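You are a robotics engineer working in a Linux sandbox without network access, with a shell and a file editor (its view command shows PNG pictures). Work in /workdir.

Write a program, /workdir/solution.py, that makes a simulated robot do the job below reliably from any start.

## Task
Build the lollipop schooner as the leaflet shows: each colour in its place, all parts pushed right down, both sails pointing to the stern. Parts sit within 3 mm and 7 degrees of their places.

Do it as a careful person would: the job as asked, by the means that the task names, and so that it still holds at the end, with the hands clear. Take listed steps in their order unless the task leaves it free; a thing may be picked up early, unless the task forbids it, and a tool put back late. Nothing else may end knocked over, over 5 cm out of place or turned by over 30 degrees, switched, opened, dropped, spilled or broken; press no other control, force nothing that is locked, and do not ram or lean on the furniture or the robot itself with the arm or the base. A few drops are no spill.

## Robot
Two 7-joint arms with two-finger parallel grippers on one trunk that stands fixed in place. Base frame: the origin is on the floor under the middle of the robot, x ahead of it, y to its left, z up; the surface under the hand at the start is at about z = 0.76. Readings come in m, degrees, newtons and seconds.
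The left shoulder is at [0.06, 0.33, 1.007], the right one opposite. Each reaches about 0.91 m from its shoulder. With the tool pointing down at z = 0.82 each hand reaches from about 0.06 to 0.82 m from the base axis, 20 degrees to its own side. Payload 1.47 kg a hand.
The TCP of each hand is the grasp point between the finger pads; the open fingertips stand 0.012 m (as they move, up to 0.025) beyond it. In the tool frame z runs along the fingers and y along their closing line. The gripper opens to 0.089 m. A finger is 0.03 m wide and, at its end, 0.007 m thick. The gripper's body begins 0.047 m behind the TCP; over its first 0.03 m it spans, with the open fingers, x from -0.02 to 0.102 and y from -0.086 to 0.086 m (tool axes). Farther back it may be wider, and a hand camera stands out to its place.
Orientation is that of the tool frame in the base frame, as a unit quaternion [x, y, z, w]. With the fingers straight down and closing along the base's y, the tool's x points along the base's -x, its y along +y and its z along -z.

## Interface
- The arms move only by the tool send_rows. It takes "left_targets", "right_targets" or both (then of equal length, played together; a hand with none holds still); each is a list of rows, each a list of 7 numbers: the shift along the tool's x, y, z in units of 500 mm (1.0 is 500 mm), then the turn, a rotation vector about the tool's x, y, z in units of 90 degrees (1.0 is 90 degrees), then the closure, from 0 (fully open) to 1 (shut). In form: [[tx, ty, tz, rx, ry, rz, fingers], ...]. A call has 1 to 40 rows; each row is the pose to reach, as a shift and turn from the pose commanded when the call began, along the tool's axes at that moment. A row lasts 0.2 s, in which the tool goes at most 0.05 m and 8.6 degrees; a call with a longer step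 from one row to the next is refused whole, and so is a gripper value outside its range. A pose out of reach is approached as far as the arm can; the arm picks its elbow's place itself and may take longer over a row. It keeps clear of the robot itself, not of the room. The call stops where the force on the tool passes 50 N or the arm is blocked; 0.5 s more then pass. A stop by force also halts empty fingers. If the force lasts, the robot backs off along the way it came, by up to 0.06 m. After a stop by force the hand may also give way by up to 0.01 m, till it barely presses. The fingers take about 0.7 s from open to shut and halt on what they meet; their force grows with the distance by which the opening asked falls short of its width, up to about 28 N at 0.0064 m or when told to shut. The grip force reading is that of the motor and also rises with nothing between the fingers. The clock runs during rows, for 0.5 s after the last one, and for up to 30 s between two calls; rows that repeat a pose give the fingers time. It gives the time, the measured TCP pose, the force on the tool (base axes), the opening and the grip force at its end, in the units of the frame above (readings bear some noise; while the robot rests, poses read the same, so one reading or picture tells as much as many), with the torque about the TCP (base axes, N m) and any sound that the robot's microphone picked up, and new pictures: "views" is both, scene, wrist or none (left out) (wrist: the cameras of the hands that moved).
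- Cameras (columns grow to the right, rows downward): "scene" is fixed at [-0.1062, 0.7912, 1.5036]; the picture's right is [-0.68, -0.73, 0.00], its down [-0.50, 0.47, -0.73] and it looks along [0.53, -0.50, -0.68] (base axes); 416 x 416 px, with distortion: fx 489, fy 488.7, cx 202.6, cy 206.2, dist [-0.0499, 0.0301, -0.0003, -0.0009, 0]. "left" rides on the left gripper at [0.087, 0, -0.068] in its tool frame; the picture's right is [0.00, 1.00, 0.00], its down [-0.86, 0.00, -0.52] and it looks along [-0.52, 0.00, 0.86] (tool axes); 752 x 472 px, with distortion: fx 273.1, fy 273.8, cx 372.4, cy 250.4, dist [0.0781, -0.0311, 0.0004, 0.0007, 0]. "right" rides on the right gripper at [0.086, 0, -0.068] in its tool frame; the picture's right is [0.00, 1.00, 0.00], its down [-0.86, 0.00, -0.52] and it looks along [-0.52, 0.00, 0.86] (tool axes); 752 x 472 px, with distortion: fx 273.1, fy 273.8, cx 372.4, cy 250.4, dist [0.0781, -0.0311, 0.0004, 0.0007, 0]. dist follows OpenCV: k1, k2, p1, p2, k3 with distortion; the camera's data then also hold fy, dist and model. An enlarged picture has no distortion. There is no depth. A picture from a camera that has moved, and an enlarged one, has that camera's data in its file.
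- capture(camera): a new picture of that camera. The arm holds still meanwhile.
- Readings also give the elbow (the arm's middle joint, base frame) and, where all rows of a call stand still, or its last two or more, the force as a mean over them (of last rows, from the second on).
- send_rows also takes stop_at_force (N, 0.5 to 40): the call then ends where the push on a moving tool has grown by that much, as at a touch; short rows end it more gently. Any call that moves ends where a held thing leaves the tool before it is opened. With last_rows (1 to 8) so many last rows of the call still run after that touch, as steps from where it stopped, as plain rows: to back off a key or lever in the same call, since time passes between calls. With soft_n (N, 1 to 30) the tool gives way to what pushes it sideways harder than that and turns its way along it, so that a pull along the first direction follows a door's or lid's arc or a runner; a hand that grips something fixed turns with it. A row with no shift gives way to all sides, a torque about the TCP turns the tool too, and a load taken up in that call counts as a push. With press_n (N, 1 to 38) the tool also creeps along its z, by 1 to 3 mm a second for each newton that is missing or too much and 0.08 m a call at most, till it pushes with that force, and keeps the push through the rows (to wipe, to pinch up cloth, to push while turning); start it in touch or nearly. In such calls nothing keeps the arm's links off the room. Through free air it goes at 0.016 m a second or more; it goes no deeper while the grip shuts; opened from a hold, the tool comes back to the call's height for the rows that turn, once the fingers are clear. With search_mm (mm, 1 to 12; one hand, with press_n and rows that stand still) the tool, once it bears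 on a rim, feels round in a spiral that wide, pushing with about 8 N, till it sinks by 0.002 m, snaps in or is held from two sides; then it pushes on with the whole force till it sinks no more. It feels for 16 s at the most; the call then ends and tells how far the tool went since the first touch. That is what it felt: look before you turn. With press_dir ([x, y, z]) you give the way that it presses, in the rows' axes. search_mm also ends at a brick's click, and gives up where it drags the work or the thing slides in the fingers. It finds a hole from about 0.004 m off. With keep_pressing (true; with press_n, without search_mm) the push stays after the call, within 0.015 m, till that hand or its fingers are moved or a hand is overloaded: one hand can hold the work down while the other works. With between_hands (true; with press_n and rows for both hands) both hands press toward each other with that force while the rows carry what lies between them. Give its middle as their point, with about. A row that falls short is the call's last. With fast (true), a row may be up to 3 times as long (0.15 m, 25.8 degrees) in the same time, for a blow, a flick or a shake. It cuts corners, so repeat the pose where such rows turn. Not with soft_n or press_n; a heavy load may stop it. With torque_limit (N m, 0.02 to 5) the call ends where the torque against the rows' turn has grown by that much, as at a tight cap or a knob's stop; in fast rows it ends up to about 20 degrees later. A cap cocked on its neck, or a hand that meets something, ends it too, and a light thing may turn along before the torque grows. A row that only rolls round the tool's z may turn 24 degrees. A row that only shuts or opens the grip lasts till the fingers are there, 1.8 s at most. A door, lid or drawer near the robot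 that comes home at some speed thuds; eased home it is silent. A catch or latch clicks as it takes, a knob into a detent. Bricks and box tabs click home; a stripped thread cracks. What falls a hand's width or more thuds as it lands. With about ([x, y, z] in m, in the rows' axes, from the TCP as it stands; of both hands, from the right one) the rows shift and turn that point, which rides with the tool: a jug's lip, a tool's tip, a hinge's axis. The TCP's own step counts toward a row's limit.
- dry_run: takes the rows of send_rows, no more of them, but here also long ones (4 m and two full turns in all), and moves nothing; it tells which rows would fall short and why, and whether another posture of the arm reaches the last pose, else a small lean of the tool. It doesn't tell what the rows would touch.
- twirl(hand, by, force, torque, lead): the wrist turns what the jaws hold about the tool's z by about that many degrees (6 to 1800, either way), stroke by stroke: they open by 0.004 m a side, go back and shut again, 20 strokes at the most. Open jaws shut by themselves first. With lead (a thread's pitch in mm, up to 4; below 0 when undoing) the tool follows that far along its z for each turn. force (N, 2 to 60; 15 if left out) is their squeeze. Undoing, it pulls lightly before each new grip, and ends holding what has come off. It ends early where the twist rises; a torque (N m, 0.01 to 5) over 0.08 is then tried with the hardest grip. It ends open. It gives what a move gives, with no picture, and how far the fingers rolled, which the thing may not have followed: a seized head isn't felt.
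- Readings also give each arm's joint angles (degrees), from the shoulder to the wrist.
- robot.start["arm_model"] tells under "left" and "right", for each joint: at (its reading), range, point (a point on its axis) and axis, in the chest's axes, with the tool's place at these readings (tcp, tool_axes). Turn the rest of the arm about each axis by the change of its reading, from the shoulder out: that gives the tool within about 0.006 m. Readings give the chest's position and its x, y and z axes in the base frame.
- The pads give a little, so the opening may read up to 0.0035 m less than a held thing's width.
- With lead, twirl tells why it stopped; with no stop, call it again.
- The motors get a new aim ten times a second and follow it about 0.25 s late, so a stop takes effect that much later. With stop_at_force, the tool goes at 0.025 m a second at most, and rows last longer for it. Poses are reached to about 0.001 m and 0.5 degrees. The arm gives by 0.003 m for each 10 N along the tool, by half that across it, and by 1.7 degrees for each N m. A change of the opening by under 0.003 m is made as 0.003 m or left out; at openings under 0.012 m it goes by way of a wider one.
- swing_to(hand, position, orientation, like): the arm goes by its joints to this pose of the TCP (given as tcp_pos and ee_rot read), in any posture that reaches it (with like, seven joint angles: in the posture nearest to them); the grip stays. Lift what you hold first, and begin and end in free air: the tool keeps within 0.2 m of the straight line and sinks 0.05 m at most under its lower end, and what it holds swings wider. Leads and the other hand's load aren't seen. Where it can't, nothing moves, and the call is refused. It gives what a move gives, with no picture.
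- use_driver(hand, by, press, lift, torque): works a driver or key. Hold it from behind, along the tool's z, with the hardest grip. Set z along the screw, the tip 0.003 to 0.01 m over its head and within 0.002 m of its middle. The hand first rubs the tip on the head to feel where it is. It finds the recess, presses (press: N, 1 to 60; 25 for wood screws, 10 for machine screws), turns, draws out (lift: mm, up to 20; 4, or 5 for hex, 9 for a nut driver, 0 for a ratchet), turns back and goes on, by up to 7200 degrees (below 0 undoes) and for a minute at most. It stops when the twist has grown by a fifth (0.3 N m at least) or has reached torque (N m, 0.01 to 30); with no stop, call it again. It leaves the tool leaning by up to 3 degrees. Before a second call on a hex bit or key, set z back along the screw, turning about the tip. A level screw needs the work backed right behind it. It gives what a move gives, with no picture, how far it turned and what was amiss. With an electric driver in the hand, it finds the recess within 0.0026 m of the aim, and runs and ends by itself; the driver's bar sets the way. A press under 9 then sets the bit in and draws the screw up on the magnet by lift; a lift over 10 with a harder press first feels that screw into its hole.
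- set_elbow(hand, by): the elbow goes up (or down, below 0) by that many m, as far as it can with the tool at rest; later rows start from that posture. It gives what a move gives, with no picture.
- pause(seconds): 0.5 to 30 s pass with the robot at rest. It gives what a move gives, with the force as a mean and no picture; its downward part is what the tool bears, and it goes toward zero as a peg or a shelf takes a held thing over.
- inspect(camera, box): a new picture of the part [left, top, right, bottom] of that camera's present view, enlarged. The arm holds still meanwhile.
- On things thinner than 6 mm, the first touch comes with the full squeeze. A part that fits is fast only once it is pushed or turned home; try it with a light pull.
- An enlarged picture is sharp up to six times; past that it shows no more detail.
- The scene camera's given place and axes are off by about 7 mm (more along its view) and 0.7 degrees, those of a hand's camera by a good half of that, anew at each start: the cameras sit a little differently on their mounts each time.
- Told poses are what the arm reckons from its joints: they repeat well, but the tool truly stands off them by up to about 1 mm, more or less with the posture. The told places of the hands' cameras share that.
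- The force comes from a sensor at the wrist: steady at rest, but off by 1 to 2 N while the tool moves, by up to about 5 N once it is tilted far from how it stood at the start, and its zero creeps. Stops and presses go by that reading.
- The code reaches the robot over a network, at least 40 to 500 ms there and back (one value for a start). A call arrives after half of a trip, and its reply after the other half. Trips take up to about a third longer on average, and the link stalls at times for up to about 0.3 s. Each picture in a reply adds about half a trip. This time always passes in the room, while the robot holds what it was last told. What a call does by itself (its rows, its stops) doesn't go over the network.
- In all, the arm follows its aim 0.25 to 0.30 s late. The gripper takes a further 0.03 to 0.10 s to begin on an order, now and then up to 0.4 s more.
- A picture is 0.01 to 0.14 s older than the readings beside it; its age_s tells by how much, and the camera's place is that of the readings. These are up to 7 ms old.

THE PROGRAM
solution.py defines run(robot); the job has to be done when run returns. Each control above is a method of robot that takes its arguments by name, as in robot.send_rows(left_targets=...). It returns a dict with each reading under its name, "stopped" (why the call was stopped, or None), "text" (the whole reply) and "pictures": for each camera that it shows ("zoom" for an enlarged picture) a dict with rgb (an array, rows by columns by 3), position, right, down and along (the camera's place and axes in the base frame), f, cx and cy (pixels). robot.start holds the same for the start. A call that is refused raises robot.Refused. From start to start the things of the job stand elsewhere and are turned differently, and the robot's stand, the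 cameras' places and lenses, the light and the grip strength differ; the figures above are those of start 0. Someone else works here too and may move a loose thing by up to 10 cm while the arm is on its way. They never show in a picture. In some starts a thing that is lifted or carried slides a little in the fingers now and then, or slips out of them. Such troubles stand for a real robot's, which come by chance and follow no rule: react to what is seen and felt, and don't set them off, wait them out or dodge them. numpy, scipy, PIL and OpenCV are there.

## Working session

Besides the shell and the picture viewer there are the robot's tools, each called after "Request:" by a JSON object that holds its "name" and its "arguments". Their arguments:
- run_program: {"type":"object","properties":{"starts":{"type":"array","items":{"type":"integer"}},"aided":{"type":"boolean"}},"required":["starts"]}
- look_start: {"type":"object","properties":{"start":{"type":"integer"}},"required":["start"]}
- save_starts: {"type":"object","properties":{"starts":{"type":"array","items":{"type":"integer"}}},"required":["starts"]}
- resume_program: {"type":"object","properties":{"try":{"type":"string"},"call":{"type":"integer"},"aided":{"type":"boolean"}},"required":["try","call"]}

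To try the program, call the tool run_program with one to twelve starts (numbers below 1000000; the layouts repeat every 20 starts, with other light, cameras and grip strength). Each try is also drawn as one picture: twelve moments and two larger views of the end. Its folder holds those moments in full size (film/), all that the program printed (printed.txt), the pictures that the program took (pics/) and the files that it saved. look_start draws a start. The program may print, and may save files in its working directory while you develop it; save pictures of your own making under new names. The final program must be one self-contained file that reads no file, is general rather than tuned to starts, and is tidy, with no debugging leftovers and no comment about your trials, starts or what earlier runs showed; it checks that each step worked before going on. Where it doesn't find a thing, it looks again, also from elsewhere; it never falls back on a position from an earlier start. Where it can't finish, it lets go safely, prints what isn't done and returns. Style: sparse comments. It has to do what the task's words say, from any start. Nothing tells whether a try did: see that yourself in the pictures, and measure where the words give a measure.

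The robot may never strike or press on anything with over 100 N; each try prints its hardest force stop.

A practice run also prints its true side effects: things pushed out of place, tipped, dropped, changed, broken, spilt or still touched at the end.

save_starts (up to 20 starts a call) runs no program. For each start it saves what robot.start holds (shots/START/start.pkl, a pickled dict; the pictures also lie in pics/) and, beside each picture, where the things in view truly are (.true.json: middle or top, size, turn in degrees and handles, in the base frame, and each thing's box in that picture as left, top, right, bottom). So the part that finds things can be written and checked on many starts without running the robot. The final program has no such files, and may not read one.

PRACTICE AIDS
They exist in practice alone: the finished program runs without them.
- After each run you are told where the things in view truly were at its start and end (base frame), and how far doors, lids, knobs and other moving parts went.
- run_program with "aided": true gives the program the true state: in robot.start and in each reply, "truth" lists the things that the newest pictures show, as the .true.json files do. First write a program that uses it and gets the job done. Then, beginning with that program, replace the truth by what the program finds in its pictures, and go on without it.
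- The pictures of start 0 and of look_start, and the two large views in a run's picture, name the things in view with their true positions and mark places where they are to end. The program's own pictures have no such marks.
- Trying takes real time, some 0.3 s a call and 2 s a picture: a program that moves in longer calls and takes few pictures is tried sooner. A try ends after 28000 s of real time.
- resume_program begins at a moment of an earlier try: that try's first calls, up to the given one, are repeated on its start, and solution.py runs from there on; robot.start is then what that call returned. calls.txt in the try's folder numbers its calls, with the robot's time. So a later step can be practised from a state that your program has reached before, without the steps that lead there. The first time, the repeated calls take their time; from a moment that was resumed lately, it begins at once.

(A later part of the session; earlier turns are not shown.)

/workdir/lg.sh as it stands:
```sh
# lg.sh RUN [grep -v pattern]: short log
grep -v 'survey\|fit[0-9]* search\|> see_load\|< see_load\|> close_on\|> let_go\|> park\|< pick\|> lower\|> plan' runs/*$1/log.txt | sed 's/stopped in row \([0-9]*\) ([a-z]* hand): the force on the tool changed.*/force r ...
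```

```bash
cd /workdir; bash lg.sh 023_start23 | grep -v ' hull sup\|< insert\|> insert\|> verify\|> pick\|< plan' | cut -c1-135
```

```text
 31 43 > mount rudder rudder right cost 1.3 w38 tilts [7] at[-6. 21.9 16. ]
 32 74 < park True 
 36 80 fit5 look_again rudder sup 0.72/231 moved[ 0.1 -0.1 -0. ] 2.2deg err[-0.7 0.9 -0. ] tilt 85/84
 40 88 < close_on False width 48.1
 40 88 TROUBLE no hold on the rudder
 40 88 > locate rudder
 40 88 > look_over [467.3 -56.1 785. ] 0.125 0
 50 101 fit7 look_over lollipop board sup 0.82/1021 moved[-0. 0.1 -0.5] 0.3deg err[-0.8 1. 0.1] tilt 0/0
 50 101 fit8 look_over cabin sup 0.75/373 moved[ 0.1 0.4 -0.6] 0.5deg err[-0.5 1. 0.8] tilt 0/0
 50 101 fit9 look_over teal lollipop sup 0.77/272 moved[-0.1 -0.1 -1.1] 0.8deg err[-1.3 2. -0.2] tilt 90/90
 50 101 fit10 look_over red lollipop sup 0.73/478 moved[ 0.3 0.5 -0.2] 0.5deg err[0.7 2.1 0.1] tilt 46/45
 50 101 fit11 look_over red lollipop sup 0.82/282 moved[ 0. 0.5 -0.3] 0.3deg err[-0.9 0.9 0.3] tilt 90/90
 50 101 > mount rudder rudder right cost 1.4 w38 tilts [6] at[-6. 21.9 16. ]
 50 101 < park True 
 54 118 fit13 look_again rudder sup 0.74/226 moved[-0.4 -0.7 0.3] 1.6deg err[-0.9 0.5 -0.1] tilt 85/84
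 56 122 < close_on True width 38.1
 57 126 > pass_on right rudder
 63 136 fit14 see_load rudder sup 0.67/414 moved[-0.7 -2.2 -0.4] 1.6deg err[-1.4 0.2 0.8] tilt 48/47
 65 141 < close_on True width 14.0
 67 144 < pass_on left 
 74 152 fit15 see_load rudder sup 0.70/279 moved[1.1 1.2 0. ] 0.6deg err[-0.5 -0.1 -0.3] tilt 0/0
 77 155 fit16 see_load rudder sup 0.66/251 moved[ 0.1 0.1 -0.1] 0.9deg err[ 0.1 0.4 -0.4] tilt 1/0
 78 158 STOP send_rows force row 9
 78 158 < lower True left [0.3 0.7 0.3] F[0.7 0.4 0.7] w14.0
 82 161 fit17 verify rudder sup 0.73/305 moved[-0.1 0.4 0.1] 1.8deg err[-0.2 0.4 -0.2] tilt 2/0
 82 161 < verify None high 0.0 aside 0.6 twist 1.0 lean 1.5
 82 161 > mount cabin cabin right cost 0.9 w42 tilts [15, 15] at[11.2 0. 34.9]
 83 165 < park True 
 86 168 fit18 look_again cabin sup 0.84/191 moved[-0.2 -0.2 0.2] 0.3deg err[-0.7 0.8 0.9] tilt 0/0
 88 172 < close_on True width 41.6
 97 184 fit19 see_load cabin sup 0.82/273 moved[-1. 0.9 -1.6] 0.3deg err[-0.8 1.1 -0.2] tilt 0/0
 100 186 fit20 see_load cabin sup 0.81/273 moved[-0.2 -0.3 0.2] 0.1deg err[-0.3 1.4 0.2] tilt 0/0
 101 189 < lower True left [-0.3 -0.3 -0.3] F[-0.7 -1. 1.8] w41.6
 105 192 fit21 verify cabin sup 0.79/373 moved[-0.3 0. 0.3] 0.4deg err[-1.4 0.8 0.4] tilt 0/0
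 105 192 < verify None high 0.2 aside 0.3 twist 0.2 lean 0.3
 105 192 > mount lifebuoy lifebuoy left cost 3.4 w40 tilts [2, 0] at[ 0. -6. 18.7]
 110 202 < park True 
 116 210 fit22 look_again lifebuoy sup 0.76/260 moved[-0.4 -0.8 -0. ] 1.4deg err[-0.9 0.3 0.6] tilt 1/0
 118 215 < close_on True width 40.0
 131 234 fit23 see_load lifebuoy sup 0.73/479 moved[-0.3 0.7 -0.6] 1.0deg err[-0.3 0. -0.1] tilt 1/1
 134 236 fit24 see_load lifebuoy sup 0.74/483 moved[ 0. 0.1 -0.1] 0.3deg err[-1.5 0.8 0.1] tilt 1/0
 135 239 STOP send_rows force row 7
 135 239 < lower True left [ 0.6 -0.1 -0.2] F[-0.2 -0.8 0. ] w40.0
 139 242 fit25 verify lifebuoy sup 0.76/477 moved[0.4 0.6 0. ] 0.3deg err[-1.3 1.2 0.3] tilt 0/0
 139 242 < verify None high 0.2 aside 0.7 twist 0.1 lean 0.3
 139 242 > mount mast main mast left cost 0.4 w10 tilts [15, 15] at[ 0.1 0. 120.4]
 140 248 < park True 
 146 256 fit26 look_again mast sup 0.77/206 moved[-0. -0.5 0.3] 0.2deg err[-0.6 -0.8 -0. ] tilt 0/0
 148 260 < close_on True width 10.0
 158 277 fit27 see_load mast sup 0.72/279 moved[-1. 0.3 -0.2] 0.4deg err[-1. 1.1 -0.1] tilt 0/0
 161 279 fit28 see_load mast sup 0.73/287 moved[ 0. 0. -0.] 0.5deg err[-0.3 0.8 0.5] tilt 0/0
 162 281 STOP send_rows force row 5
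 163 299 STOP send_rows None {'press_n': 8, 'search_mm': 4, 'press_dir': [0.26021568316770927, 0.006563250807146342, 0.9655282087916462
 163 299 < lower True left [-0.5 -0.5 -1.6] F[0.7 0.1 6.3] w10.0
 167 302 fit29 verify mast sup 0.79/440 moved[-0.1 -0.4 -0.1] 8.0deg err[-1.4 1.3 0.5] tilt 0/0
 167 302 < verify None high -0.1 aside 0.5 twist 0.0 lean 0.0
 167 302 > mount mast foremast left cost 0.3 w10 tilts [0, 0] at[ 0. 0. 119.7]
 168 307 < park True 
 168 307 < park True 
 172 312 fit30 look_again mast sup 0.84/193 moved[ 0.2 0. -0. ] 0.2deg err[-0.5 -0.3 0.5] tilt 0/0
 174 318 < close_on True width 10.0
 185 334 fit31 see_load mast sup 0.78/259 moved[-0.5 -0.7 0.1] 0.3deg err[-1.7 1. 0.8] tilt 0/0
 188 336 fit32 see_load mast sup 0.77/260 moved[-0. -0.1 0.2] 0.2deg err[-1.1 0.2 0.2] tilt 0/0
 189 340 STOP send_rows force row 10
 189 340 < lower True left [ 0.1 -0.8 0.2] F[-0.1 -0.2 0.5] w10.0
 194 345 fit33 verify mast sup 0.80/401 moved[0.1 0.2 0.1] 1.3deg err[-1. 0.4 0.4] tilt 0/0
 194 345 < verify None high -0.1 aside 0.1 twist 0.0 lean 0.0
 194 345 > mount red lollipop aft port lollipop right cost 2.6 w26 tilts [9, 38] at[17.6 -5.3 11.3]
 198 361 < park True 
 202 368 fit34 look_again red lollipop sup 0.81/177 moved[-0.8 -0.4 -0.4] 2.1deg err[-0.1 1.7 -0.3] tilt 44/45
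 204 372 < close_on True width 25.7
 216 392 fit35 see_load red lollipop sup 0.72/377 moved[ 0.5 -1.2 -0.4] 3.9deg err[-0.5 0.7 -1.5] tilt 4/2
 219 394 fit36 see_load red lollipop sup 0.71/401 moved[-0. -0.1 0.1] 0.4deg err[ 0.1 0.8 -1. ] tilt 0/2
 220 396 STOP send_rows force row 5
 220 396 < lower False left [ 0.9 0. 21.5] F[ 0. -0.5 -1.6] w25.1
 223 397 fit37 see_load red lollipop sup 0.73/394 moved[-0.3 -0.3 0.1] 1.0deg err[-0.6 0.2 -0.3] tilt 1/2
 224 400 STOP send_rows force row 5
 224 400 < lower False left [ 0.8 -0.3 21.5] F[-0.2 -0.7 -1.4] w25.1
 229 404 fit38 see_load red lollipop sup 0.69/402 moved[-0.4 0.5 0.5] 1.3deg err[-0.3 1.6 -1.2] tilt 1/2
 230 407 < lower True left [-0. 0. -2.] F[-0.4 -0.2 -0.8] w25.1
 237 417 fit39 verify red lollipop sup 0.76/397 moved[-0.9 -1. 0.4] 1.3deg err[-0.8 0.8 0.2] tilt 0/0
 237 417 < verify None high -1.4 aside 0.8 twist 0.0 lean 0.4
 237 417 > mount teal lollipop fore port lollipop right cost 2.9 w26 tilts [5, 76] at[-16.1 -1.8 3.9]
 238 425 < park True 
 241 430 fit40 look_again teal lollipop sup 0.84/260 moved[ 1. -0. -0.5] 1.3deg err[-0.3 1.1 -0.4] tilt 79/80
 243 434 < close_on True width 25.1
 251 446 fit41 see_load teal lollipop sup 0.70/392 moved[ 0.2 -0.1 -0.5] 2.7deg err[-0.6 1.2 0.3] tilt 2/1
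 254 448 fit42 see_load teal lollipop sup 0.70/395 moved[ 0.3 -0.3 0.1] 0.7deg err[-0.2 1.3 0. ] tilt 1/1
 255 450 STOP send_rows force row 5
 255 450 < lower False left [ 1.3 -0.5 21.9] F[ 0. -0.8 -2.2] w25.1
 258 451 fit43 see_load teal lollipop sup 0.69/387 moved[-0. -0.1 -0. ] 0.6deg err[-0.6 1.5 0.4] tilt 0/1
 259 453 STOP send_rows force row 5
 259 453 < lower False left [ 0.1 -0.8 21.8] F[ 0.1 -1. -2.1] w25.1
 264 459 fit44 see_load teal lollipop sup 0.70/400 moved[-0.2 0.3 0.6] 1.8deg err[-0.6 1.3 0.8] tilt 2/1
 265 462 < lower True left [-0. 0. -2.] F[ 0. -0.9 -1.6] w25.1
 269 465 fit45 verify teal lollipop sup 0.78/463 moved[ 1. 0. -0.2] 1.1deg err[0.4 1.1 0.9] tilt 0/0
 269 465 < verify None high -1.0 aside 0.4 twist 0.0 lean 0.1
 269 465 > mount teal lollipop aft starboard lollipop right cost 3.3 w26 tilts [14, 76] at[-13.8 -5.5 11.8]
 270 472 < park True 
 274 476 fit46 look_again teal lollipop sup 0.79/260 moved[ 0.6 -0.4 -0.1] 1.8deg err[-0.7 1.5 -0.3] tilt 88/90
 276 480 < close_on True width 25.7
 285 495 fit47 see_load teal lollipop sup 0.72/429 moved[-2. 0.5 -1.2] 2.4deg err[-1.6 1.1 -0.9] tilt 2/1
 288 497 fit48 see_load teal lollipop sup 0.67/431 moved[-0.7 0.1 -0.4] 0.1deg err[-2.3 0.7 -1.1] tilt 0/2
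 289 502 < lower True left [ 0. -0. -2.] F[ 1.3 0.6 -1.6] w25.1
 293 505 fit49 verify teal lollipop sup 0.76/479 moved[ 1.5 -0.7 -0.8] 1.0deg err[-0.7 0.7 -1. ] tilt 1/0
 293 505 < verify None high 0.2 aside 0.5 twist 0.0 lean 0.9
 293 505 > mount red lollipop fore starboard lollipop right cost 2.3 w4 tilts [4] at[ 19.4 0. -63. ]
 294 512 < park True 
 299 518 fit50 look_again red lollipop sup 0.80/209 moved[-0.1 -0.1 0. ] 1.9deg err[-1. 0.8 0.3] tilt 88/90
 301 523 < close_on True width 3.5
 302 526 > pass_on right fore starboard lollipop
 310 537 fit51 see_load red lollipop sup 0.47/446 moved[-1.5 -0.3 -1. ] 0.4deg err[-2.1 0.4 0.3] tilt 72/73
 310 537 TROUBLE the red lollipop is not to be seen in the hand
 310 537 > recover 
 312 542 > set_down right
 314 577 STOP send_rows force row 13
 316 580 < set_down None cpu 50
 316 580 < recover None cpu 50
 316 580 > locate red lollipop
 316 580 > look_over [ 430.4 -329. 785. ] 0.125 0
 320 587 < park True 
 328 597 fit52 look_over lollipop board sup 0.75/938 moved[ 0.2 -0.2 0.1] 0.2deg err[-0.6 0.8 0.3] tilt 0/0
 328 597 > mount red lollipop fore starboard lollipop right cost 1.6 w26 tilts [35, 45] at[20.3 -0. 7.5]
 328 597 < park True 
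 331 604 fit54 look_again red lollipop sup 0.76/260 moved[-0.6 -0.4 0.1] 1.6deg err[-1.8 -0.3 -0.5] tilt 79/80
 333 609 < close_on True width 24.0
 345 628 fit55 see_load red lollipop sup 0.65/441 moved[-0.3 0.3 -0.4] 1.8deg err[-1. 0.4 -0.8] tilt 1/1
 348 630 fit56 see_load red lollipop sup 0.69/418 moved[ 0.1 -0.1 0. ] 1.1deg err[-0.1 0.2 -1. ] tilt 0/0
 349 633 STOP send_rows force row 10
 349 633 < lower True left [ 0.2 0.1 -0.8] F[0.7 0.4 0.4] w24.0
 353 636 fit57 verify red lollipop sup 0.68/470 moved[-1.1 1.6 0.3] 8.2deg err[-2. 0.7 -0.9] tilt 1/1
 353 636 < verify None high -0.1 aside 1.1 twist 0.0 lean 0.6
 353 636 > mount white sail mainsail left cost 1.2 w3 tilts [16, 15] at[-36.9 0. 53.5]
 357 644 < park True 
 364 653 fit58 look_again white sail sup 0.83/123 moved[-0.4 0.3 0.1] 0.3deg err[-1.1 0.5 0.7] tilt 1/1
 366 658 < close_on True width 2.7
 375 672 fit59 see_load white sail sup 0.78/274 moved[ 0. 0.6 -1.8] 1.2deg err[-0.4 0.6 -1.1] tilt 1/1
 375 672 fit59 see_load mast sup 0.77/108 moved[ 1.3 0.8 -0.1] 0.4deg err[-1. 0.9 -1. ] tilt 0/0
 378 674 fit60 see_load white sail sup 0.79/270 moved[-0.2 0.1 -0.4] 0.4deg err[-0.2 0.7 -1.9] tilt 0/0
 378 674 fit60 see_load mast sup 0.77/111 moved[ 0. -0.2 -0.1] 0.3deg err[-1. 0.7 -1.1] tilt 0/0
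 379 682 STOP send_rows force row 34
 379 682 < lower True left [ 0.3 -0.7 -0.2] F[-0.2 0. 0.5] w2.7
 384 686 fit61 verify white sail sup 0.76/324 moved[0.2 3.3 0.7] 2.5deg err[-1.4 0.3 1.3] tilt 2/3
 384 686 fit61 verify mast sup 0.60/183 moved[0. 3.2 1. ] 1.4deg err[-0.9 0.9 -0.1] tilt 1/2
 384 686 < verify None high 1.6 aside 1.4 twist 0.0 lean 1.2
 384 686 > mount red sail foresail left cost 1.1 w3 tilts [1, 0] at[-34. 0. 64.3]
 385 691 < park True 
 388 697 fit62 look_again red sail sup 0.74/126 moved[ 0.6 -0.2 0.1] 0.6deg err[-0.8 -0.5 0.9] tilt 1/1
 390 701 < close_on True width 2.7
 391 704 > pass_on left foresail
 399 714 fit63 see_load red sail sup 0.80/134 moved[ 0. 0.5 -0.5] 0.4deg err[-0.5 0.7 0.8] tilt 34/34
 401 719 < close_on True width 17.5
 403 722 < pass_on right 
 407 728 < park True 
 414 738 fit64 see_load red sail sup 0.74/367 moved[-0.3 1.1 -0.2] 0.3deg err[-0.4 1.9 0.7] tilt 1/0
 414 738 fit64 see_load mast sup 0.72/75 moved[0.9 1.8 1.2] 1.2deg err[-0.9 1.7 0.4] tilt 1/0
 417 740 fit65 see_load red sail sup 0.73/369 moved[0. 0.3 0.2] 0.1deg err[-0.5 2.2 0.9] tilt 1/1
 417 740 fit65 see_load mast sup 0.74/58 moved[ 0.1 1.9 -0.1] 1.2deg err[-0.8 3.5 0.2] tilt 2/0
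 418 744 STOP send_rows force row 18
 419 750 < lower True left [ 0.1 -0.2 0.5] F[ 2.3 1.4 -0.2] w17.5
 424 755 fit66 verify red sail sup 0.75/358 moved[ 0.4 -2.2 1.5] 1.0deg err[-0.3 0.7 1. ] tilt 1/2
 424 755 fit66 verify mast sup 0.75/262 moved[ 0.4 -1.7 0.4] 1.6deg err[-0.4 0.8 0.7] tilt 1/1
 424 755 < verify None high 0.5 aside 0.5 twist 0.3 lean 0.8
 424 755 > mount blue pennant main pennant left cost 2.0 w14 tilts [0, 1] at[ 0. 0. 29.8]
 426 761 < park True 
 432 768 fit67 look_again blue pennant sup 0.76/154 moved[0.4 0.7 0. ] 2.2deg err[-1.3 0.8 0.5] tilt 2/0
 434 773 < close_on True width 14.0
 439 780 REFUSED swing_to it found no way there; nothing moved
 446 789 fit68 see_load blue pennant sup 0.72/235 moved[ 0.5 -0.6 -0. ] 3.5deg err[-0.3 0.3 -0.2] tilt 3/1
 446 789 fit68 see_load mast sup 0.75/225 moved[ 0.6 -0.5 0.1] 0.6deg err[-0.3 0.4 0. ] tilt 2/2
 449 791 fit69 see_load blue pennant sup 0.75/224 moved[-0.2 0.2 0. ] 0.8deg err[-0.5 0.3 0.2] tilt 2/3
 449 791 fit69 see_load mast sup 0.76/197 moved[-0.3 -0.4 -0.1] 0.6deg err[-0.7 -0.1 -0.1] tilt 2/2
 450 794 STOP send_rows force row 8
 450 794 < lower True left [ 1. -0.4 0. ] F[-0.1 -0.4 0.5] w14.0
 454 797 fit70 verify blue pennant sup 0.81/324 moved[ 0.5 -0.4 0.1] 1.4deg err[0.1 0.6 0. ] tilt 2/4
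 454 797 fit70 verify mast sup 0.74/122 moved[ 0.3 -0.5 -0. ] 0.7deg err[-0.4 -0.5 -0.1] tilt 1/2
 454 797 < verify None high 0.2 aside 0.7 twist 0.4 lean 1.7
 454 797 > free yellow pennant
 454 797 > drag yellow pennant
 455 801 < park True 
 460 807 fit71 look_again yellow pennant sup 0.78/191 moved[ 0.8 -0. -0. ] 2.5deg err[-0.6 -0.1 -0.2] tilt 90/90
 461 811 STOP send_rows force row 16
 462 814 STOP send_rows None {'press_n': 3, 'press_dir': [-0.0014184155957695605, -0.0014104132510825674, 0.9999979994138282]}
 463 816 < drag True 
 463 816 > locate yellow pennant
 463 816 > look_over [459.4 663.9 785. ] 0.125 0
 473 830 fit72 look_over rigging board sup 0.87/1040 moved[ 0.1 0.4 -0.3] 0.1deg err[-0.9 0.4 0.3] tilt 0/0
 473 830 > free yellow pennant
 473 830 > drag yellow pennant
 473 830 < park True 
 476 835 fit74 look_again yellow pennant sup 0.80/180 moved[0.7 0. 0.2] 1.7deg err[-0.2 0.6 -0.1] tilt 88/90
 477 838 STOP send_rows force row 16
 478 841 STOP send_rows None {'press_n': 3, 'press_dir': [-0.00438093981256536, -0.0008957832204606487, 0.9999900024194145]}
 479 843 < drag True 
 479 843 > locate yellow pennant
 479 843 > look_over [458.8 663.6 785. ] 0.125 0
 489 857 fit75 look_over rigging board sup 0.87/1040 moved[0.1 0.2 0.3] 0.0deg err[-0.8 0.6 0.6] tilt 0/0
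 489 857 > free yellow pennant
 489 857 > drag yellow pennant
 489 857 < park True 
 492 862 fit77 look_again yellow pennant sup 0.82/180 moved[0.9 0.5 0.2] 0.7deg err[0.1 1.1 0.2] tilt 88/90
 493 866 STOP send_rows force row 16
 494 869 STOP send_rows None {'press_n': 3, 'press_dir': [-0.0019325391784307821, 0.0005161440041771655, 0.9999979994418442]}
 495 871 < drag True 
 495 871 > locate yellow pennant
 495 871 > look_over [459.1 663.1 785. ] 0.125 0
 505 885 fit78 look_over rigging board sup 0.87/1040 moved[ 0. -0. -0.1] 0.0deg err[-0.7 0.6 0.4] tilt 0/0
 505 885 > free yellow pennant
 505 885 > drag yellow pennant
 505 885 < park True 
 506 888 < park True 
 506 888 < park True 
 506 888 TROUBLE no clear way for the left arm
 506 888 > free yellow pennant
 506 888 > drag yellow pennant
 506 888 < park True 
 508 893 fit80 look_again yellow pennant sup 0.81/174 moved[0.5 0.2 0.1] 0.6deg err[-0.8 0.2 -0.2] tilt 88/90
 509 897 STOP send_rows force row 16
 510 900 STOP send_rows None {'press_n': 3, 'press_dir': [0.0005223410887309413, 0.00193126111350712, 0.9999979986931465]}
 511 902 < drag True 
 511 902 > locate yellow pennant
 511 902 > look_over [458.2 663.2 785. ] 0.125 0
 521 916 fit81 look_over rigging board sup 0.87/1040 moved[0.1 0.4 0.5] 0.1deg err[-0.6 1. 1. ] tilt 0/0
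 521 916 > free yellow pennant
 521 916 > drag yellow pennant
 521 916 < park True 
 524 920 fit83 look_again yellow pennant sup 0.82/174 moved[ 0.1 0.3 -0. ] 1.2deg err[-0.7 0. 0.4] tilt 88/90
 525 924 STOP send_rows force row 16
 526 927 STOP send_rows None {'press_n': 3, 'press_dir': [0.0010322849106353354, 0.003865066758425326, 0.9999919977913905]}
 527 929 < drag True 
 527 929 > locate yellow pennant
 527 929 > look_over [457.3 663. 785. ] 0.125 0
 537 943 fit84 look_over rigging board sup 0.87/1040 moved[-0.1 -0.2 -0.4] 0.0deg err[-0.7 0.8 0.6] tilt 0/0
 537 943 > free yellow pennant
 537 943 > drag yellow pennant
 537 943 < park True 
 540 948 fit86 look_again yellow pennant sup 0.82/175 moved[ 0.6 -0.1 0.3] 0.4deg err[-0.2 0.6 -0.1] tilt 88/90
 541 952 STOP send_rows force row 16
 542 955 STOP send_rows None {'press_n': 3, 'press_dir': [0.0, 0.0, 0.9999999999999999]}
 543 957 < drag True 
 543 957 > locate yellow pennant
 543 957 > look_over [456.8 664.6 785. ] 0.125 0
 553 971 fit87 look_over rigging board sup 0.87/1040 moved[-0.1 -0.3 -0.4] 0.0deg err[-0.8 0.5 0.2] tilt 0/0
 553 971 > free yellow pennant
 553 971 > drag yellow pennant
 553 971 < park True 
 556 976 fit89 look_again yellow pennant sup 0.82/176 moved[ 0.7 -0.2 0.3] 1.3deg err[-0.1 0.5 -0.3] tilt 88/90
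 557 980 STOP send_rows force row 16
 558 982 STOP send_rows None {'press_n': 3, 'press_dir': [0.0005223410887309413, 0.00193126111350712, 0.9999979986931465]}
 559 984 < drag True 
 559 984 > locate yellow pennant
 559 984 > look_over [456.9 663.5 785. ] 0.125 0
 569 998 fit90 look_over rigging board sup 0.87/1040 moved[0. 0. 0.1] 0.0deg err[-0.8 0.5 0.2] tilt 0/0
 569 998 > free yellow pennant
 569 998 > drag yellow pennant
 569 998 < park True 
 572 1003 fit92 look_again yellow pennant sup 0.82/171 moved[ 0.9 -0.1 0.4] 1.2deg err[-0.3 0.6 -0.2] tilt 88/90
 573 1007 STOP send_rows force row 16
 574 1010 STOP send_rows None {'press_n': 3, 'press_dir': [-0.004895853036339599, -0.002838233689913962, 0.9999839873980823]}
 575 1012 < drag True 
 575 1012 > locate yellow pennant
 575 1012 > look_over [456.7 663.6 785. ] 0.125 0
 585 1026 fit93 look_over rigging board sup 0.87/1040 moved[ 0.2 -0.1 0.1] 0.1deg err[-0.6 0.5 0.3] tilt 0/0
 585 1026 > free yellow pennant
 585 1026 > drag yellow pennant
 585 1026 < park True 
 588 1030 fit95 look_again yellow pennant sup 0.83/171 moved[ 0.4 -0. 0.2] 1.2deg err[-0.4 0.4 -0.3] tilt 88/90
 589 1034 STOP send_rows force row 16
 590 1036 STOP send_rows None {'press_n': 3, 'press_dir': [0.004907170031840569, 0.002817820311921501, 0.9999839896573187]}
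 591 1038 < drag True 
 591 1038 > locate yellow pennant
 591 1038 > look_over [455.6 664.4 785. ] 0.125 0
 601 1053 fit96 look_over rigging board sup 0.87/1040 moved[-0.2 -0.1 -0.1] 0.0deg err[-0.8 0.4 0.2] tilt 0/0
 601 1053 > free yellow pennant
 601 1053 > drag yellow pennant
 601 1053 < park True 
 604 1058 fit98 look_again yellow pennant sup 0.83/176 moved[0.9 0.2 0.3] 1.4deg err[-0.2 0.4 -0.3] tilt 88/90
 605 1062 STOP send_rows force row 16
 606 1064 STOP send_rows None {'press_n': 3, 'press_dir': [-0.002295471397165583, 0.00683838340376181, 0.99997398332331]}
 607 1066 < drag True 
 607 1066 > locate yellow pennant
 607 1066 > look_over [455.8 664.4 785. ] 0.125 0
 617 1080 fit99 look_over rigging board sup 0.87/1040 moved[ 0.1 -0. -0.1] 0.0deg err[-0.7 0.4 0.1] tilt 0/0
 617 1080 > free yellow pennant
 617 1080 > drag yellow pennant
 617 1080 < park True 
 620 1085 fit101 look_again yellow pennant sup 0.83/166 moved[ 0.9 -0.1 0.3] 1.6deg err[-0.2 0.1 -0.1] tilt 88/90
 621 1089 STOP send_rows force row 16
 622 1092 STOP send_rows None {'press_n': 3, 'press_dir': [-0.0028273073097091223, 0.004898799794050459, 0.9999840039190401]}
 623 1094 < drag True 
 623 1094 > locate yellow pennant
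 623 1094 > look_over [455.8 664.1 785. ] 0.125 0
 633 1108 fit102 look_over rigging board sup 0.87/1040 moved[0.2 0.3 0.3] 0.0deg err[-0.6 0.6 0.5] tilt 0/0
 633 1108 > free yellow pennant
 633 1108 > drag yellow pennant
 633 1108 < park True 
 638 1116 fit104 look_again yellow pennant sup 0.80/179 moved[0.5 0.2 0.1] 1.2deg err[-0.6 -0. -0.1] tilt 89/90
 639 1120 STOP send_rows force row 15
 640 1124 STOP send_rows None {'press_n': 3, 'press_dir': [0.0008461980103344183, 0.0018124241072410945, 0.9999979995318905]}
 641 1126 < drag True 
 641 1126 > locate yellow pennant
 641 1126 > look_over [455.4 664. 785. ] 0.125 0
 653 1143 fit105 look_over rigging board sup 0.86/1040 moved[-0.2 -0.2 -0. ] 0.0deg err[-0.8 0.4 0.5] tilt 0/0
 653 1143 > free yellow pennant
 653 1143 > drag yellow pennant
 653 1143 < park True 
 657 1150 fit107 look_again yellow pennant sup 0.81/178 moved[ 0.6 -0. 0.2] 1.3deg err[-0.7 -0.2 0. ] tilt 89/90
 658 1154 STOP send_rows force row 16
 659 1158 STOP send_rows None {'press_n': 3, 'press_dir': [0.0008461980103344183, 0.0018124241072410945, 0.9999979995318905]}
 660 1161 < drag True 
 660 1161 > locate yellow pennant
 660 1161 > look_over [455.3 662.8 785. ] 0.125 0
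 671 1177 fit108 look_over rigging board sup 0.87/1040 moved[ 0.2 0. -0.1] 0.0deg err[-0.6 0.4 0.3] tilt 0/0
 671 1177 > free yellow pennant
 671 1177 > drag yellow pennant
 671 1177 < park True 
 674 1182 fit110 look_again yellow pennant sup 0.83/168 moved[0.3 0.1 0.1] 2.3deg err[ 0.2 -0. -0.2] tilt 88/90
 675 1186 STOP send_rows force row 16
 676 1188 STOP send_rows None {'press_n': 3, 'press_dir': [-0.004163496216957749, -0.0016318025518912214, 0.9999900012098537]}
 677 1190 < drag True 
 677 1190 > locate yellow pennant
 677 1190 > look_over [455.2 662. 785. ] 0.125 0
 687 1205 fit111 look_over rigging board sup 0.86/1040 moved[-0.2 -0.1 0. ] 0.0deg err[-0.9 0.4 0.4] tilt 0/0
 687 1205 > free yellow pennant
 687 1205 > drag yellow pennant
 687 1205 < park True 
 691 1212 fit113 look_again yellow pennant sup 0.74/191 moved[ 0.8 0.1 -0.1] 1.8deg err[ 0.2 -0.1 -0.3] tilt 90/90
 692 1216 STOP send_rows force row 16
 693 1220 STOP send_rows None {'press_n': 3, 'press_dir': [-0.004243260248293743, -0.001414420082764581, 0.9999899970291175]}
 694 1222 < drag True 
 694 1222 > locate yellow pennant
 694 1222 > look_over [455.2 660.9 785. ] 0.125 0
 705 1239 fit114 look_over rigging board sup 0.87/1040 moved[ 0.1 -0.1 0. ] 0.0deg err[-0.8 0.3 0.4] tilt 0/0
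 705 1239 > mount yellow pennant fore pennant left cost 2.0 w14 tilts [11, 29] at[ 9.9 -0. 27.1]
 705 1239 < park True 
 708 1245 fit116 look_again yellow pennant sup 0.74/165 moved[0.8 0.4 0.2] 1.4deg err[-0.7 0.4 1.1] tilt 20/164
 710 1250 < close_on True width 14.0
 720 1267 fit117 see_load yellow pennant sup 0.69/195 moved[-1.2 0.4 -0.1] 2.3deg err[-0. -0.1 1. ] tilt 2/177
 720 1267 fit117 see_load mast sup 0.80/109 moved[0.6 0.1 0. ] 0.4deg err[0.2 0.9 0.7] tilt 1/1
 723 1269 fit118 see_load yellow pennant sup 0.71/209 moved[-0. 0. -0.] 0.9deg err[-1. -0. 0.7] tilt 2/177
 723 1269 fit118 see_load mast sup 0.80/103 moved[-0.2 -0.4 0. ] 0.4deg err[-0. 0.5 0.7] tilt 1/1
 724 1271 STOP send_rows force row 4
 725 1288 STOP send_rows None {'press_n': 8, 'search_mm': 4, 'press_dir': [-0.4957767060699417, -0.045488295464848526, 0.86725790437109
 726 1289 STOP send_rows force row 4
 726 1289 < lower False left [ 2.7 -1.8 15.7] F[-0.1 -0.1 0.1] w14.0
 729 1290 fit119 see_load yellow pennant sup 0.69/214 moved[-0.1 -0.2 -0.2] 1.2deg err[-0.7 0.1 0.7] tilt 2/176
 729 1290 fit119 see_load mast sup 0.76/114 moved[ 0. -1. 0.6] 0.7deg err[-0. -0.5 1.3] tilt 0/1
 730 1292 STOP send_rows force row 5
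 731 1310 STOP send_rows None {'press_n': 8, 'search_mm': 4, 'press_dir': [-0.5172225622562368, -0.04047140666280752, 0.854893494147561
 732 1311 STOP send_rows force row 4
 732 1311 < lower False left [ 2.1 -2.1 14.7] F[-0.1 -0.2 1.6] w14.0
 735 1312 fit120 see_load yellow pennant sup 0.71/212 moved[-0. 0.1 0.6] 0.2deg err[ 0.2 -0.1 0.2] tilt 1/175
 735 1312 fit120 see_load mast sup 0.73/120 moved[0.5 0.4 0.2] 0.6deg err[-0.5 -0. 1.6] tilt 1/1
 736 1314 STOP send_rows force row 4
 737 1332 STOP send_rows None {'press_n': 8, 'search_mm': 4, 'press_dir': [-0.5152919237117347, -0.04646206937358371, 0.855754351123606
 738 1333 STOP send_rows force row 4
 738 1333 < lower False left [ 2.4 -1.7 15.2] F[ 0.1 -0.6 1.3] w14.0
 741 1334 fit121 see_load yellow pennant sup 0.70/216 moved[-0.1 0.1 0.3] 0.1deg err[-0.3 -0.5 1.4] tilt 1/176
 741 1334 fit121 see_load mast sup 0.73/109 moved[0.2 0.3 0.1] 0.5deg err[-0.3 -0.7 1.7] tilt 1/1
 742 1336 STOP send_rows force row 4
 743 1353 STOP send_rows None {'press_n': 8, 'search_mm': 4, 'press_dir': [-0.5149454908550667, -0.04329096485195869, 0.856129098798902
 744 1354 STOP send_rows force row 4
 744 1354 < lower False left [ 2.1 -1.8 15.3] F[ 0.1 -0.2 1.7] w14.0
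 745 1356 TROUBLE the fore pennant does not go on
 745 1356 > recover 
 747 1359 > set_down left
 755 1382 STOP send_rows force row 13
 757 1385 < set_down None 
 757 1385 < recover None 
 757 1385 > locate yellow pennant
 757 1385 > look_over [471.1 458.5 785. ] 0.125 0
 767 1399 fit123 look_over rigging board sup 0.85/1040 moved[ 0. -0.1 0.3] 0.2deg err[-0.8 0.2 0.6] tilt 0/0
 767 1399 > mount yellow pennant fore pennant left cost 1.7 w14 tilts [7, 14] at[ 5.1 -0. 29.1]
 768 1405 < park True 
 772 1411 fit125 look_again yellow pennant sup 0.68/140 moved[-0.4 -0.1 0.2] 2.3deg err[-1.9 -0.1 -0.2] tilt 20/164
 774 1416 < close_on True width 14.0
 783 1429 fit126 see_load yellow pennant sup 0.62/227 moved[1.1 2. 2.8] 3.3deg err[-0.1 0.5 2.1] tilt 3/177
 783 1429 fit126 see_load mast sup 0.59/140 moved[-1. 0.6 0.4] 0.9deg err[-0.6 0.4 1.7] tilt 2/2
 786 1431 fit127 see_load yellow pennant sup 0.65/253 moved[ 0.1 -1.2 -1.2] 1.3deg err[-0.1 -0.5 0.5] tilt 0/176
 786 1431 fit127 see_load mast sup 0.62/138 moved[ 0.2 -2.7 1.1] 1.5deg err[-0.4 -2.3 2.8] tilt 0/2
 789 1433 fit128 see_load yellow pennant sup 0.65/243 moved[ 0. 0. -0.2] 1.3deg err[-0.1 0.1 0.4] tilt 1/176
 789 1433 fit128 see_load mast sup 0.61/146 moved[-0.2 -0. 0.2] 0.2deg err[-0.6 -2.3 3.1] tilt 0/2
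 790 1435 STOP send_rows force row 5
 791 1452 STOP send_rows None {'press_n': 8, 'search_mm': 4, 'press_dir': [-0.254735542010211, -0.056812230037966774, 0.965340444690305
 792 1453 STOP send_rows force row 5
 792 1453 < lower False left [ 1.4 -1.5 6.9] F[-0.1 -1. 0. ] w14.0
 795 1455 fit129 see_load yellow pennant sup 0.61/269 moved[ 0.3 -1.2 6.5] 19.5deg err[-0.4 0.8 0.3] tilt 19/157
 795 1455 fit129 see_load mast sup 0.63/136 moved[-0.9 0.4 0.3] 0.5deg err[-0.5 -2. 3.4] tilt 1/2
 798 1457 fit130 see_load yellow pennant sup 0.56/229 moved[-0.2 1.2 1.2] 0.5deg err[-0. 1.8 1.3] tilt 1/174
 798 1457 fit130 see_load mast sup 0.64/180 moved[-0.1 2.6 -1.2] 1.5deg err[-0.7 0.7 2.1] tilt 2/2
 801 1459 fit131 see_load yellow pennant sup 0.57/221 moved[-0.1 -0.6 -0.3] 1.0deg err[0.1 2.1 1.6] tilt 2/175
 801 1459 fit131 see_load mast sup 0.63/169 moved[ 0.3 0.3 -0.8] 0.1deg err[-0.4 1. 1.3] tilt 2/2
 802 1462 STOP send_rows force row 4
 803 1479 STOP send_rows None {'press_n': 8, 'search_mm': 4, 'press_dir': [0.08468398134687902, -0.08964285002366555, 0.992367262026955
 804 1480 STOP send_rows force row 4
 804 1480 < lower False left [ 4.6 -1.3 16.6] F[ 0.1 -0.2 1.8] w14.0
 809 1486 fit132 see_load yellow pennant sup 0.64/157 moved[ 0.2 -1.8 -0.8] 1.6deg err[-0.5 -0.9 0.7] tilt 2/173
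 809 1486 fit132 see_load mast sup 0.67/166 moved[ 0.5 -0.8 -0.4] 0.6deg err[0.1 0.2 0.9] tilt 2/1
 810 1488 STOP send_rows force row 5
 811 1505 STOP send_rows None {'press_n': 8, 'search_mm': 4, 'press_dir': [0.10566372040454663, -0.06985743109195672, 0.991945118195307
 812 1506 STOP send_rows force row 4
 812 1506 < lower False left [ 2.8 -2. 15.4] F[-0.2 0. 1.6] w14.0
 817 1513 fit133 see_load yellow pennant sup 0.67/274 moved[ 0.1 1.1 -0.3] 4.1deg err[-0.7 0.4 0.5] tilt 6/175
 817 1513 fit133 see_load mast sup 0.65/175 moved[-1.1 -0.2 -0.3] 0.5deg err[-1. 0. 0.6] tilt 1/1
 820 1515 fit134 see_load yellow pennant sup 0.64/243 moved[0. 0.3 0.2] 1.1deg err[-0.1 0.2 1. ] tilt 1/176
 820 1515 fit134 see_load mast sup 0.62/156 moved[ 0.1 0. -0.2] 0.2deg err[-0.9 0. 0.4] tilt 2/1
 821 1516 STOP send_rows force row 4
 822 1534 STOP send_rows None {'press_n': 8, 'search_mm': 4, 'press_dir': [0.045903831756907945, -0.05805883119230751, 0.99725724381957
 823 1535 STOP send_rows force row 4
 823 1535 < lower False left [ 3.2 -1.4 17.1] F[0.1 0. 1.7] w14.0
 824 1536 TROUBLE the fore pennant does not go on
 824 1536 CAP
 824 1536 END real 1897 cpu 254
```

```bash
cd /workdir; cat ov.py; python3 ov.py 023_start23 71 74 116 117; cat src/c_shapes.py | sed -n 130,294p
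```

```text
import sys,glob,cv2,numpy as np
d=glob.glob(f'/workdir/runs/*{sys.argv[1]}')[0] if not sys.argv[1].startswith('runs') else sys.argv[1]
ims=[cv2.imread(glob.glob(f'{d}/ov/{int(k):03d}_*')[0]) for k in sys.argv[2:]]
ims=[np.pad(i,((0,0),(0,1504-i.shape[1]),(0,0))) for i in ims]
W=np.vstack(ims); s=min(1,1450/W.shape[0]); cv2.imwrite('/workdir/v/a.jpg',cv2.resize(W,None,fx=s,fy=s,interpolation=cv2.INTER_AREA))


def bevelled(xs, ys, zs, r):
    inner = [(a + r, b - r) for a, b in (xs, ys, zs)]
    return box(xs, inner[1], inner[2]) + box(inner[0], ys, inner[2]) + box(inner[0], inner[1], zs)


def hole(r, x, y, z):
    return Piece(rod(r, z - 0.3, z + 0.04, x, y, 20), DARK)


# The hull's frame: origin on the deck at the main mast's hole, x to the bow.
DECK = 50
HOLES = [(-110, 0, 3.9), (0, 0, 4.9), (102, 0, 4.9), (22, 33, 2.4), (22, -33, 2.4), (70, 33, 2.4), (70, -33, 2.4)]


def hull_shape():
    outline = [(-124, 34), (-86, 44), (-26, 50), (34, 50), (84, 45), (124, 32.5), (174, 2)]

    def ring(z, k=1.0, j=1.0):
        return [(25 + j * (x - 25), s * k * y, z) for x, y in outline for s in (-1, 1)]

    pieces = [Piece(ring(0) + ring(-2.5), WOOD), Piece(ring(-2.5) + ring(-29, 0.97, 0.99), NAVY, True),
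              Piece(ring(-29, 0.97, 0.99) + ring(-DECK, 0.72, 0.88), RED, True)]
    pieces += [Piece(rod(4, 0, 9, x), WOOD, True) for x in (-70.5, -44.5)]
    return Shape(pieces + [hole(r, x, y, 0) for x, y, r in HOLES], 7)


def rudder_shape():
    return Shape([Piece(bevelled((-25, 13), (-7, 7), (0, 16), 1), RED),
                  Piece(plate([(-17, 0.5), (-25, 0.5), (-41, -22), (-41, -38), (-17, -38)], 3), RED),
                  Piece(lathe([(3.5, 0.5), (3.5, -17), (2, -18.5)]), WOOD)])


def cabin_shape():
    pieces = [Piece(box((-25, 25), (-19, 19), (0, 22)), WHITE), Piece(bevelled((-27, 27), (-21, 21), (22, 26), 0.5), BROWN),
              Piece(lathe([(7.5, 26), (7.5, 33), (5.5, 35)]), BROWN)]
    for x in (-14, 0, 14):
        pieces.append(Piece([(x + a, z, 11.5 + b) for a, b, z in rod(4.6, -19.3, 19.3, sides=16)], NAVY))
    return Shape(pieces, 3)


def buoy_shape():
    section = [(9.5, -4), (11.5, -6), (18, -6), (20, -4), (20, 4), (18, 6), (11.5, 6), (9.5, 4)]
    cuts = np.add.outer(np.arange(0, 360, 90), [-15.7, 0, 15.7, 30.4, 45, 59.6]).ravel()
    return Shape([Piece([r * level(a) + z * Z for r, z in section for a in ends], RED if k % 6 < 2 else WHITE)
                  for k, ends in enumerate(zip(cuts, np.roll(cuts, -1)))])


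def mast_shape():
    return Shape([Piece(lathe([(3, -23), (4.5, -21), (4.5, 0)]), WOOD, True), Piece(lathe([(8, 0), (8, 44), (7, 45)]), BROWN),
                  Piece(lathe([(5, 45), (5, 148.5), (3.5, 150)]), BROWN),
                  Piece(lathe([(3, 150), (3, 162.5), (0.8, 165)]), YELLOW)], 3, True)


def lollipop_shape(colour):
    def zone(a, b, n):
        return lathe([(13.1 * np.cos(t), 13.1 * np.sin(t)) for t in np.radians(np.linspace(a, b, n))])

    return Shape([Piece(zone(19, 88, 7), colour), Piece(zone(-19, 19, 4), WHITE), Piece(zone(-88, -19, 7), colour),
                  Piece(lathe([(2, -12), (2, -64), (1.2, -65)], sides=16), WHITE)], round_=True)


def sail_shape(foot, colour, stripe):
    def strip(z0, z1):
        rear = np.interp([z0, z1], [6.5, 98], [-foot, -14.5])
        return [(-9, z0), (-9, z1), (rear[0], z0), (rear[1], z1)]

    pieces = [Piece(rod(9, 0, 50), colour), Piece(rod(5.5, -0.04, 50.04), ANY),
              Piece(plate(strip(6.5, 98) + strip(1.5, 6.5), 1.5), colour)]
    return Shape(pieces + [Piece(plate(strip(z, z + 9.5), 1.7), stripe) for z in (18, 38, 58)], 3.5)


def pennant_shape(colour):
    return Shape([Piece(lathe([(7, 0), (7, 19), (5, 21)]), colour),
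                  Piece(plate([(-6.5, 1.5), (-6.5, 19), (-40, 11.5), (-40, 10.5)], 1), colour),
                  Piece(rod(4.5, -0.04, 1), ANY)], 1.5)


def board_shape(fittings):
    return Shape([Piece(box((-120, 120), (-135, 135), (-9, 0)), WOOD)] + fittings, 9)


def lollipop_board():
    pieces = [Piece(box((58, 92), (-113, 113), (0, 27)), WOOD), Piece(box((-65, -25), (-117, -82), (0, 42)), WOOD)]
    return board_shape(pieces + [hole(2.4, 75, y, 27) for y in (-90, -30, 30, 90)] + [hole(3.9, -45, -95, 42)])


def rigging_board():
    pieces = [Piece(box((-88, -52), (-75, 39), (0, 27)), WOOD)] + [hole(4.9, -70, y, 27) for y in (19, -56)]
    pieces += [Piece(rod(5, 0, 36, x, -100, 12), WOOD, True) for x in (10, 75)]
    return board_shape(pieces + [Piece(rod(2.5, 0, 15, x, 60, 12), WOOD, True) for x in (10, 75)])


def tip_reach(width):
    """How far the fingertips stand beyond the TCP."""
    return (np.sqrt(55 ** 2 - (width / MM / 2 - 8.9) ** 2) - 31.2) * MM


@functools.lru_cache(256)
def hand_shape(width):
    w, tip = width / MM / 2, tip_reach(width) / MM
    rough = [box((-23, 23), (-49, 49), (-46,)) + box((-39, 39), (-53, 53), (-150,)),
             lathe([(44, -150), (54, -180), (50, -250)], sides=8), box((-57, -30), (-19, 19), (-122, -77)),
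             box((70, 112), (-17, 17), (-100, -60)), box((30, 40), (-10, 10), (-135, -105)) + box((80, 95), (-10, 10), (-98, -80))]
    pieces = [Piece(points, ANY, True) for points in rough]
    for s in (-1, 1):
        pieces += [Piece(box((-15.5, 15.5), (s * (w + 2), s * (w + 7)), (tip - 41, tip)), DARK),
                   Piece(box((-15, 15), (s * w, s * (w + 2)), (tip - 39, tip - 0.7)), DARK),
                   Piece(box((-9, 9), (s * (w + 7), s * (w + 14)), (tip - 42, tip - 12)), DARK, True),
                   Piece(box((-16, 16), (s * (w + 2), s * (w + 19)), (tip - 40,))
                         + box((-16, 16), (s * (10 + w / 2), s * (w + 48)), (-50, -72)), DARK, True)]
    return Shape(pieces, 3)


@functools.cache
def ball_shape(radius):
    profile = [(radius / MM * np.cos(t), radius / MM * np.sin(t)) for t in np.radians([-80, -40, 0, 40, 80])]
    return Shape([Piece(lathe(profile, sides=8), ANY, True)], 40)


SHAPES = {
    'hull': hull_shape(), 'lollipop board': lollipop_board(), 'rigging board': rigging_board(),
    'rudder': rudder_shape(), 'cabin': cabin_shape(), 'lifebuoy': buoy_shape(), 'mast': mast_shape(),
    'red lollipop': lollipop_shape(RED), 'teal lollipop': lollipop_shape(TEAL),
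    'white sail': sail_shape(92, WHITE, NAVY), 'red sail': sail_shape(72, RED, WHITE),
    'blue pennant': pennant_shape(BLUE), 'yellow pennant': pennant_shape(YELLOW)}

SEATS = {
    'hull': [],
    'lollipop board': [('lollipop', (75, y, 68)) for y in (-90, -30, 30, 90)] + [('rudder', (-45, -95, 42))],
    'rigging board': [('mast', (-70, y, 27)) for y in (19, -56)] + [('sail', (x, -100, 0)) for x in (10, 75)]}


class Thing:
    """A shape at a pose. Gaps to it have to be `berth` times as wide as to other things."""

    def __init__(self, kind, T, shape=None, berth=1):
        self.kind, self.T, self.shape, self.berth = kind, T, shape or SHAPES[kind], berth
        self.support = self.lines = 0

    @property
    def middle(self):
        return apply(self.T, self.shape.middle)

    def distance(self, points, limit):
        return self.shape.distance(apply(inv(self.T), points), limit)

    def cast(self, origin, rays, far, colour):
        return self.shape.cast(apply(inv(self.T), origin), rays @ self.T[:3, :3], far, colour)


def clearance(shape, poses, things, limit=0.02):
    """For each pose of the shape, how near it comes to the things."""
    best, middles = np.full(len(poses), limit), apply(poses, [shape.middle])[:, 0]
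    for thing in things:
        reach = limit * thing.berth
        k = np.flatnonzero(norm(middles - thing.middle, axis=1) < shape.radius + thing.shape.radius + reach)
        for solid, points in ((thing.shape, shape.corners), (shape, thing.shape.cloud)):
            k = k[best[k] > 0]
            if len(k):
                D = inv(thing.T) @ poses[k]
                gaps = solid.distance(apply(D if points is shape.corners else inv(D), points), reach)
                best[k] = np.minimum(best[k], gaps.min(1) / thing.berth)
    return best
```

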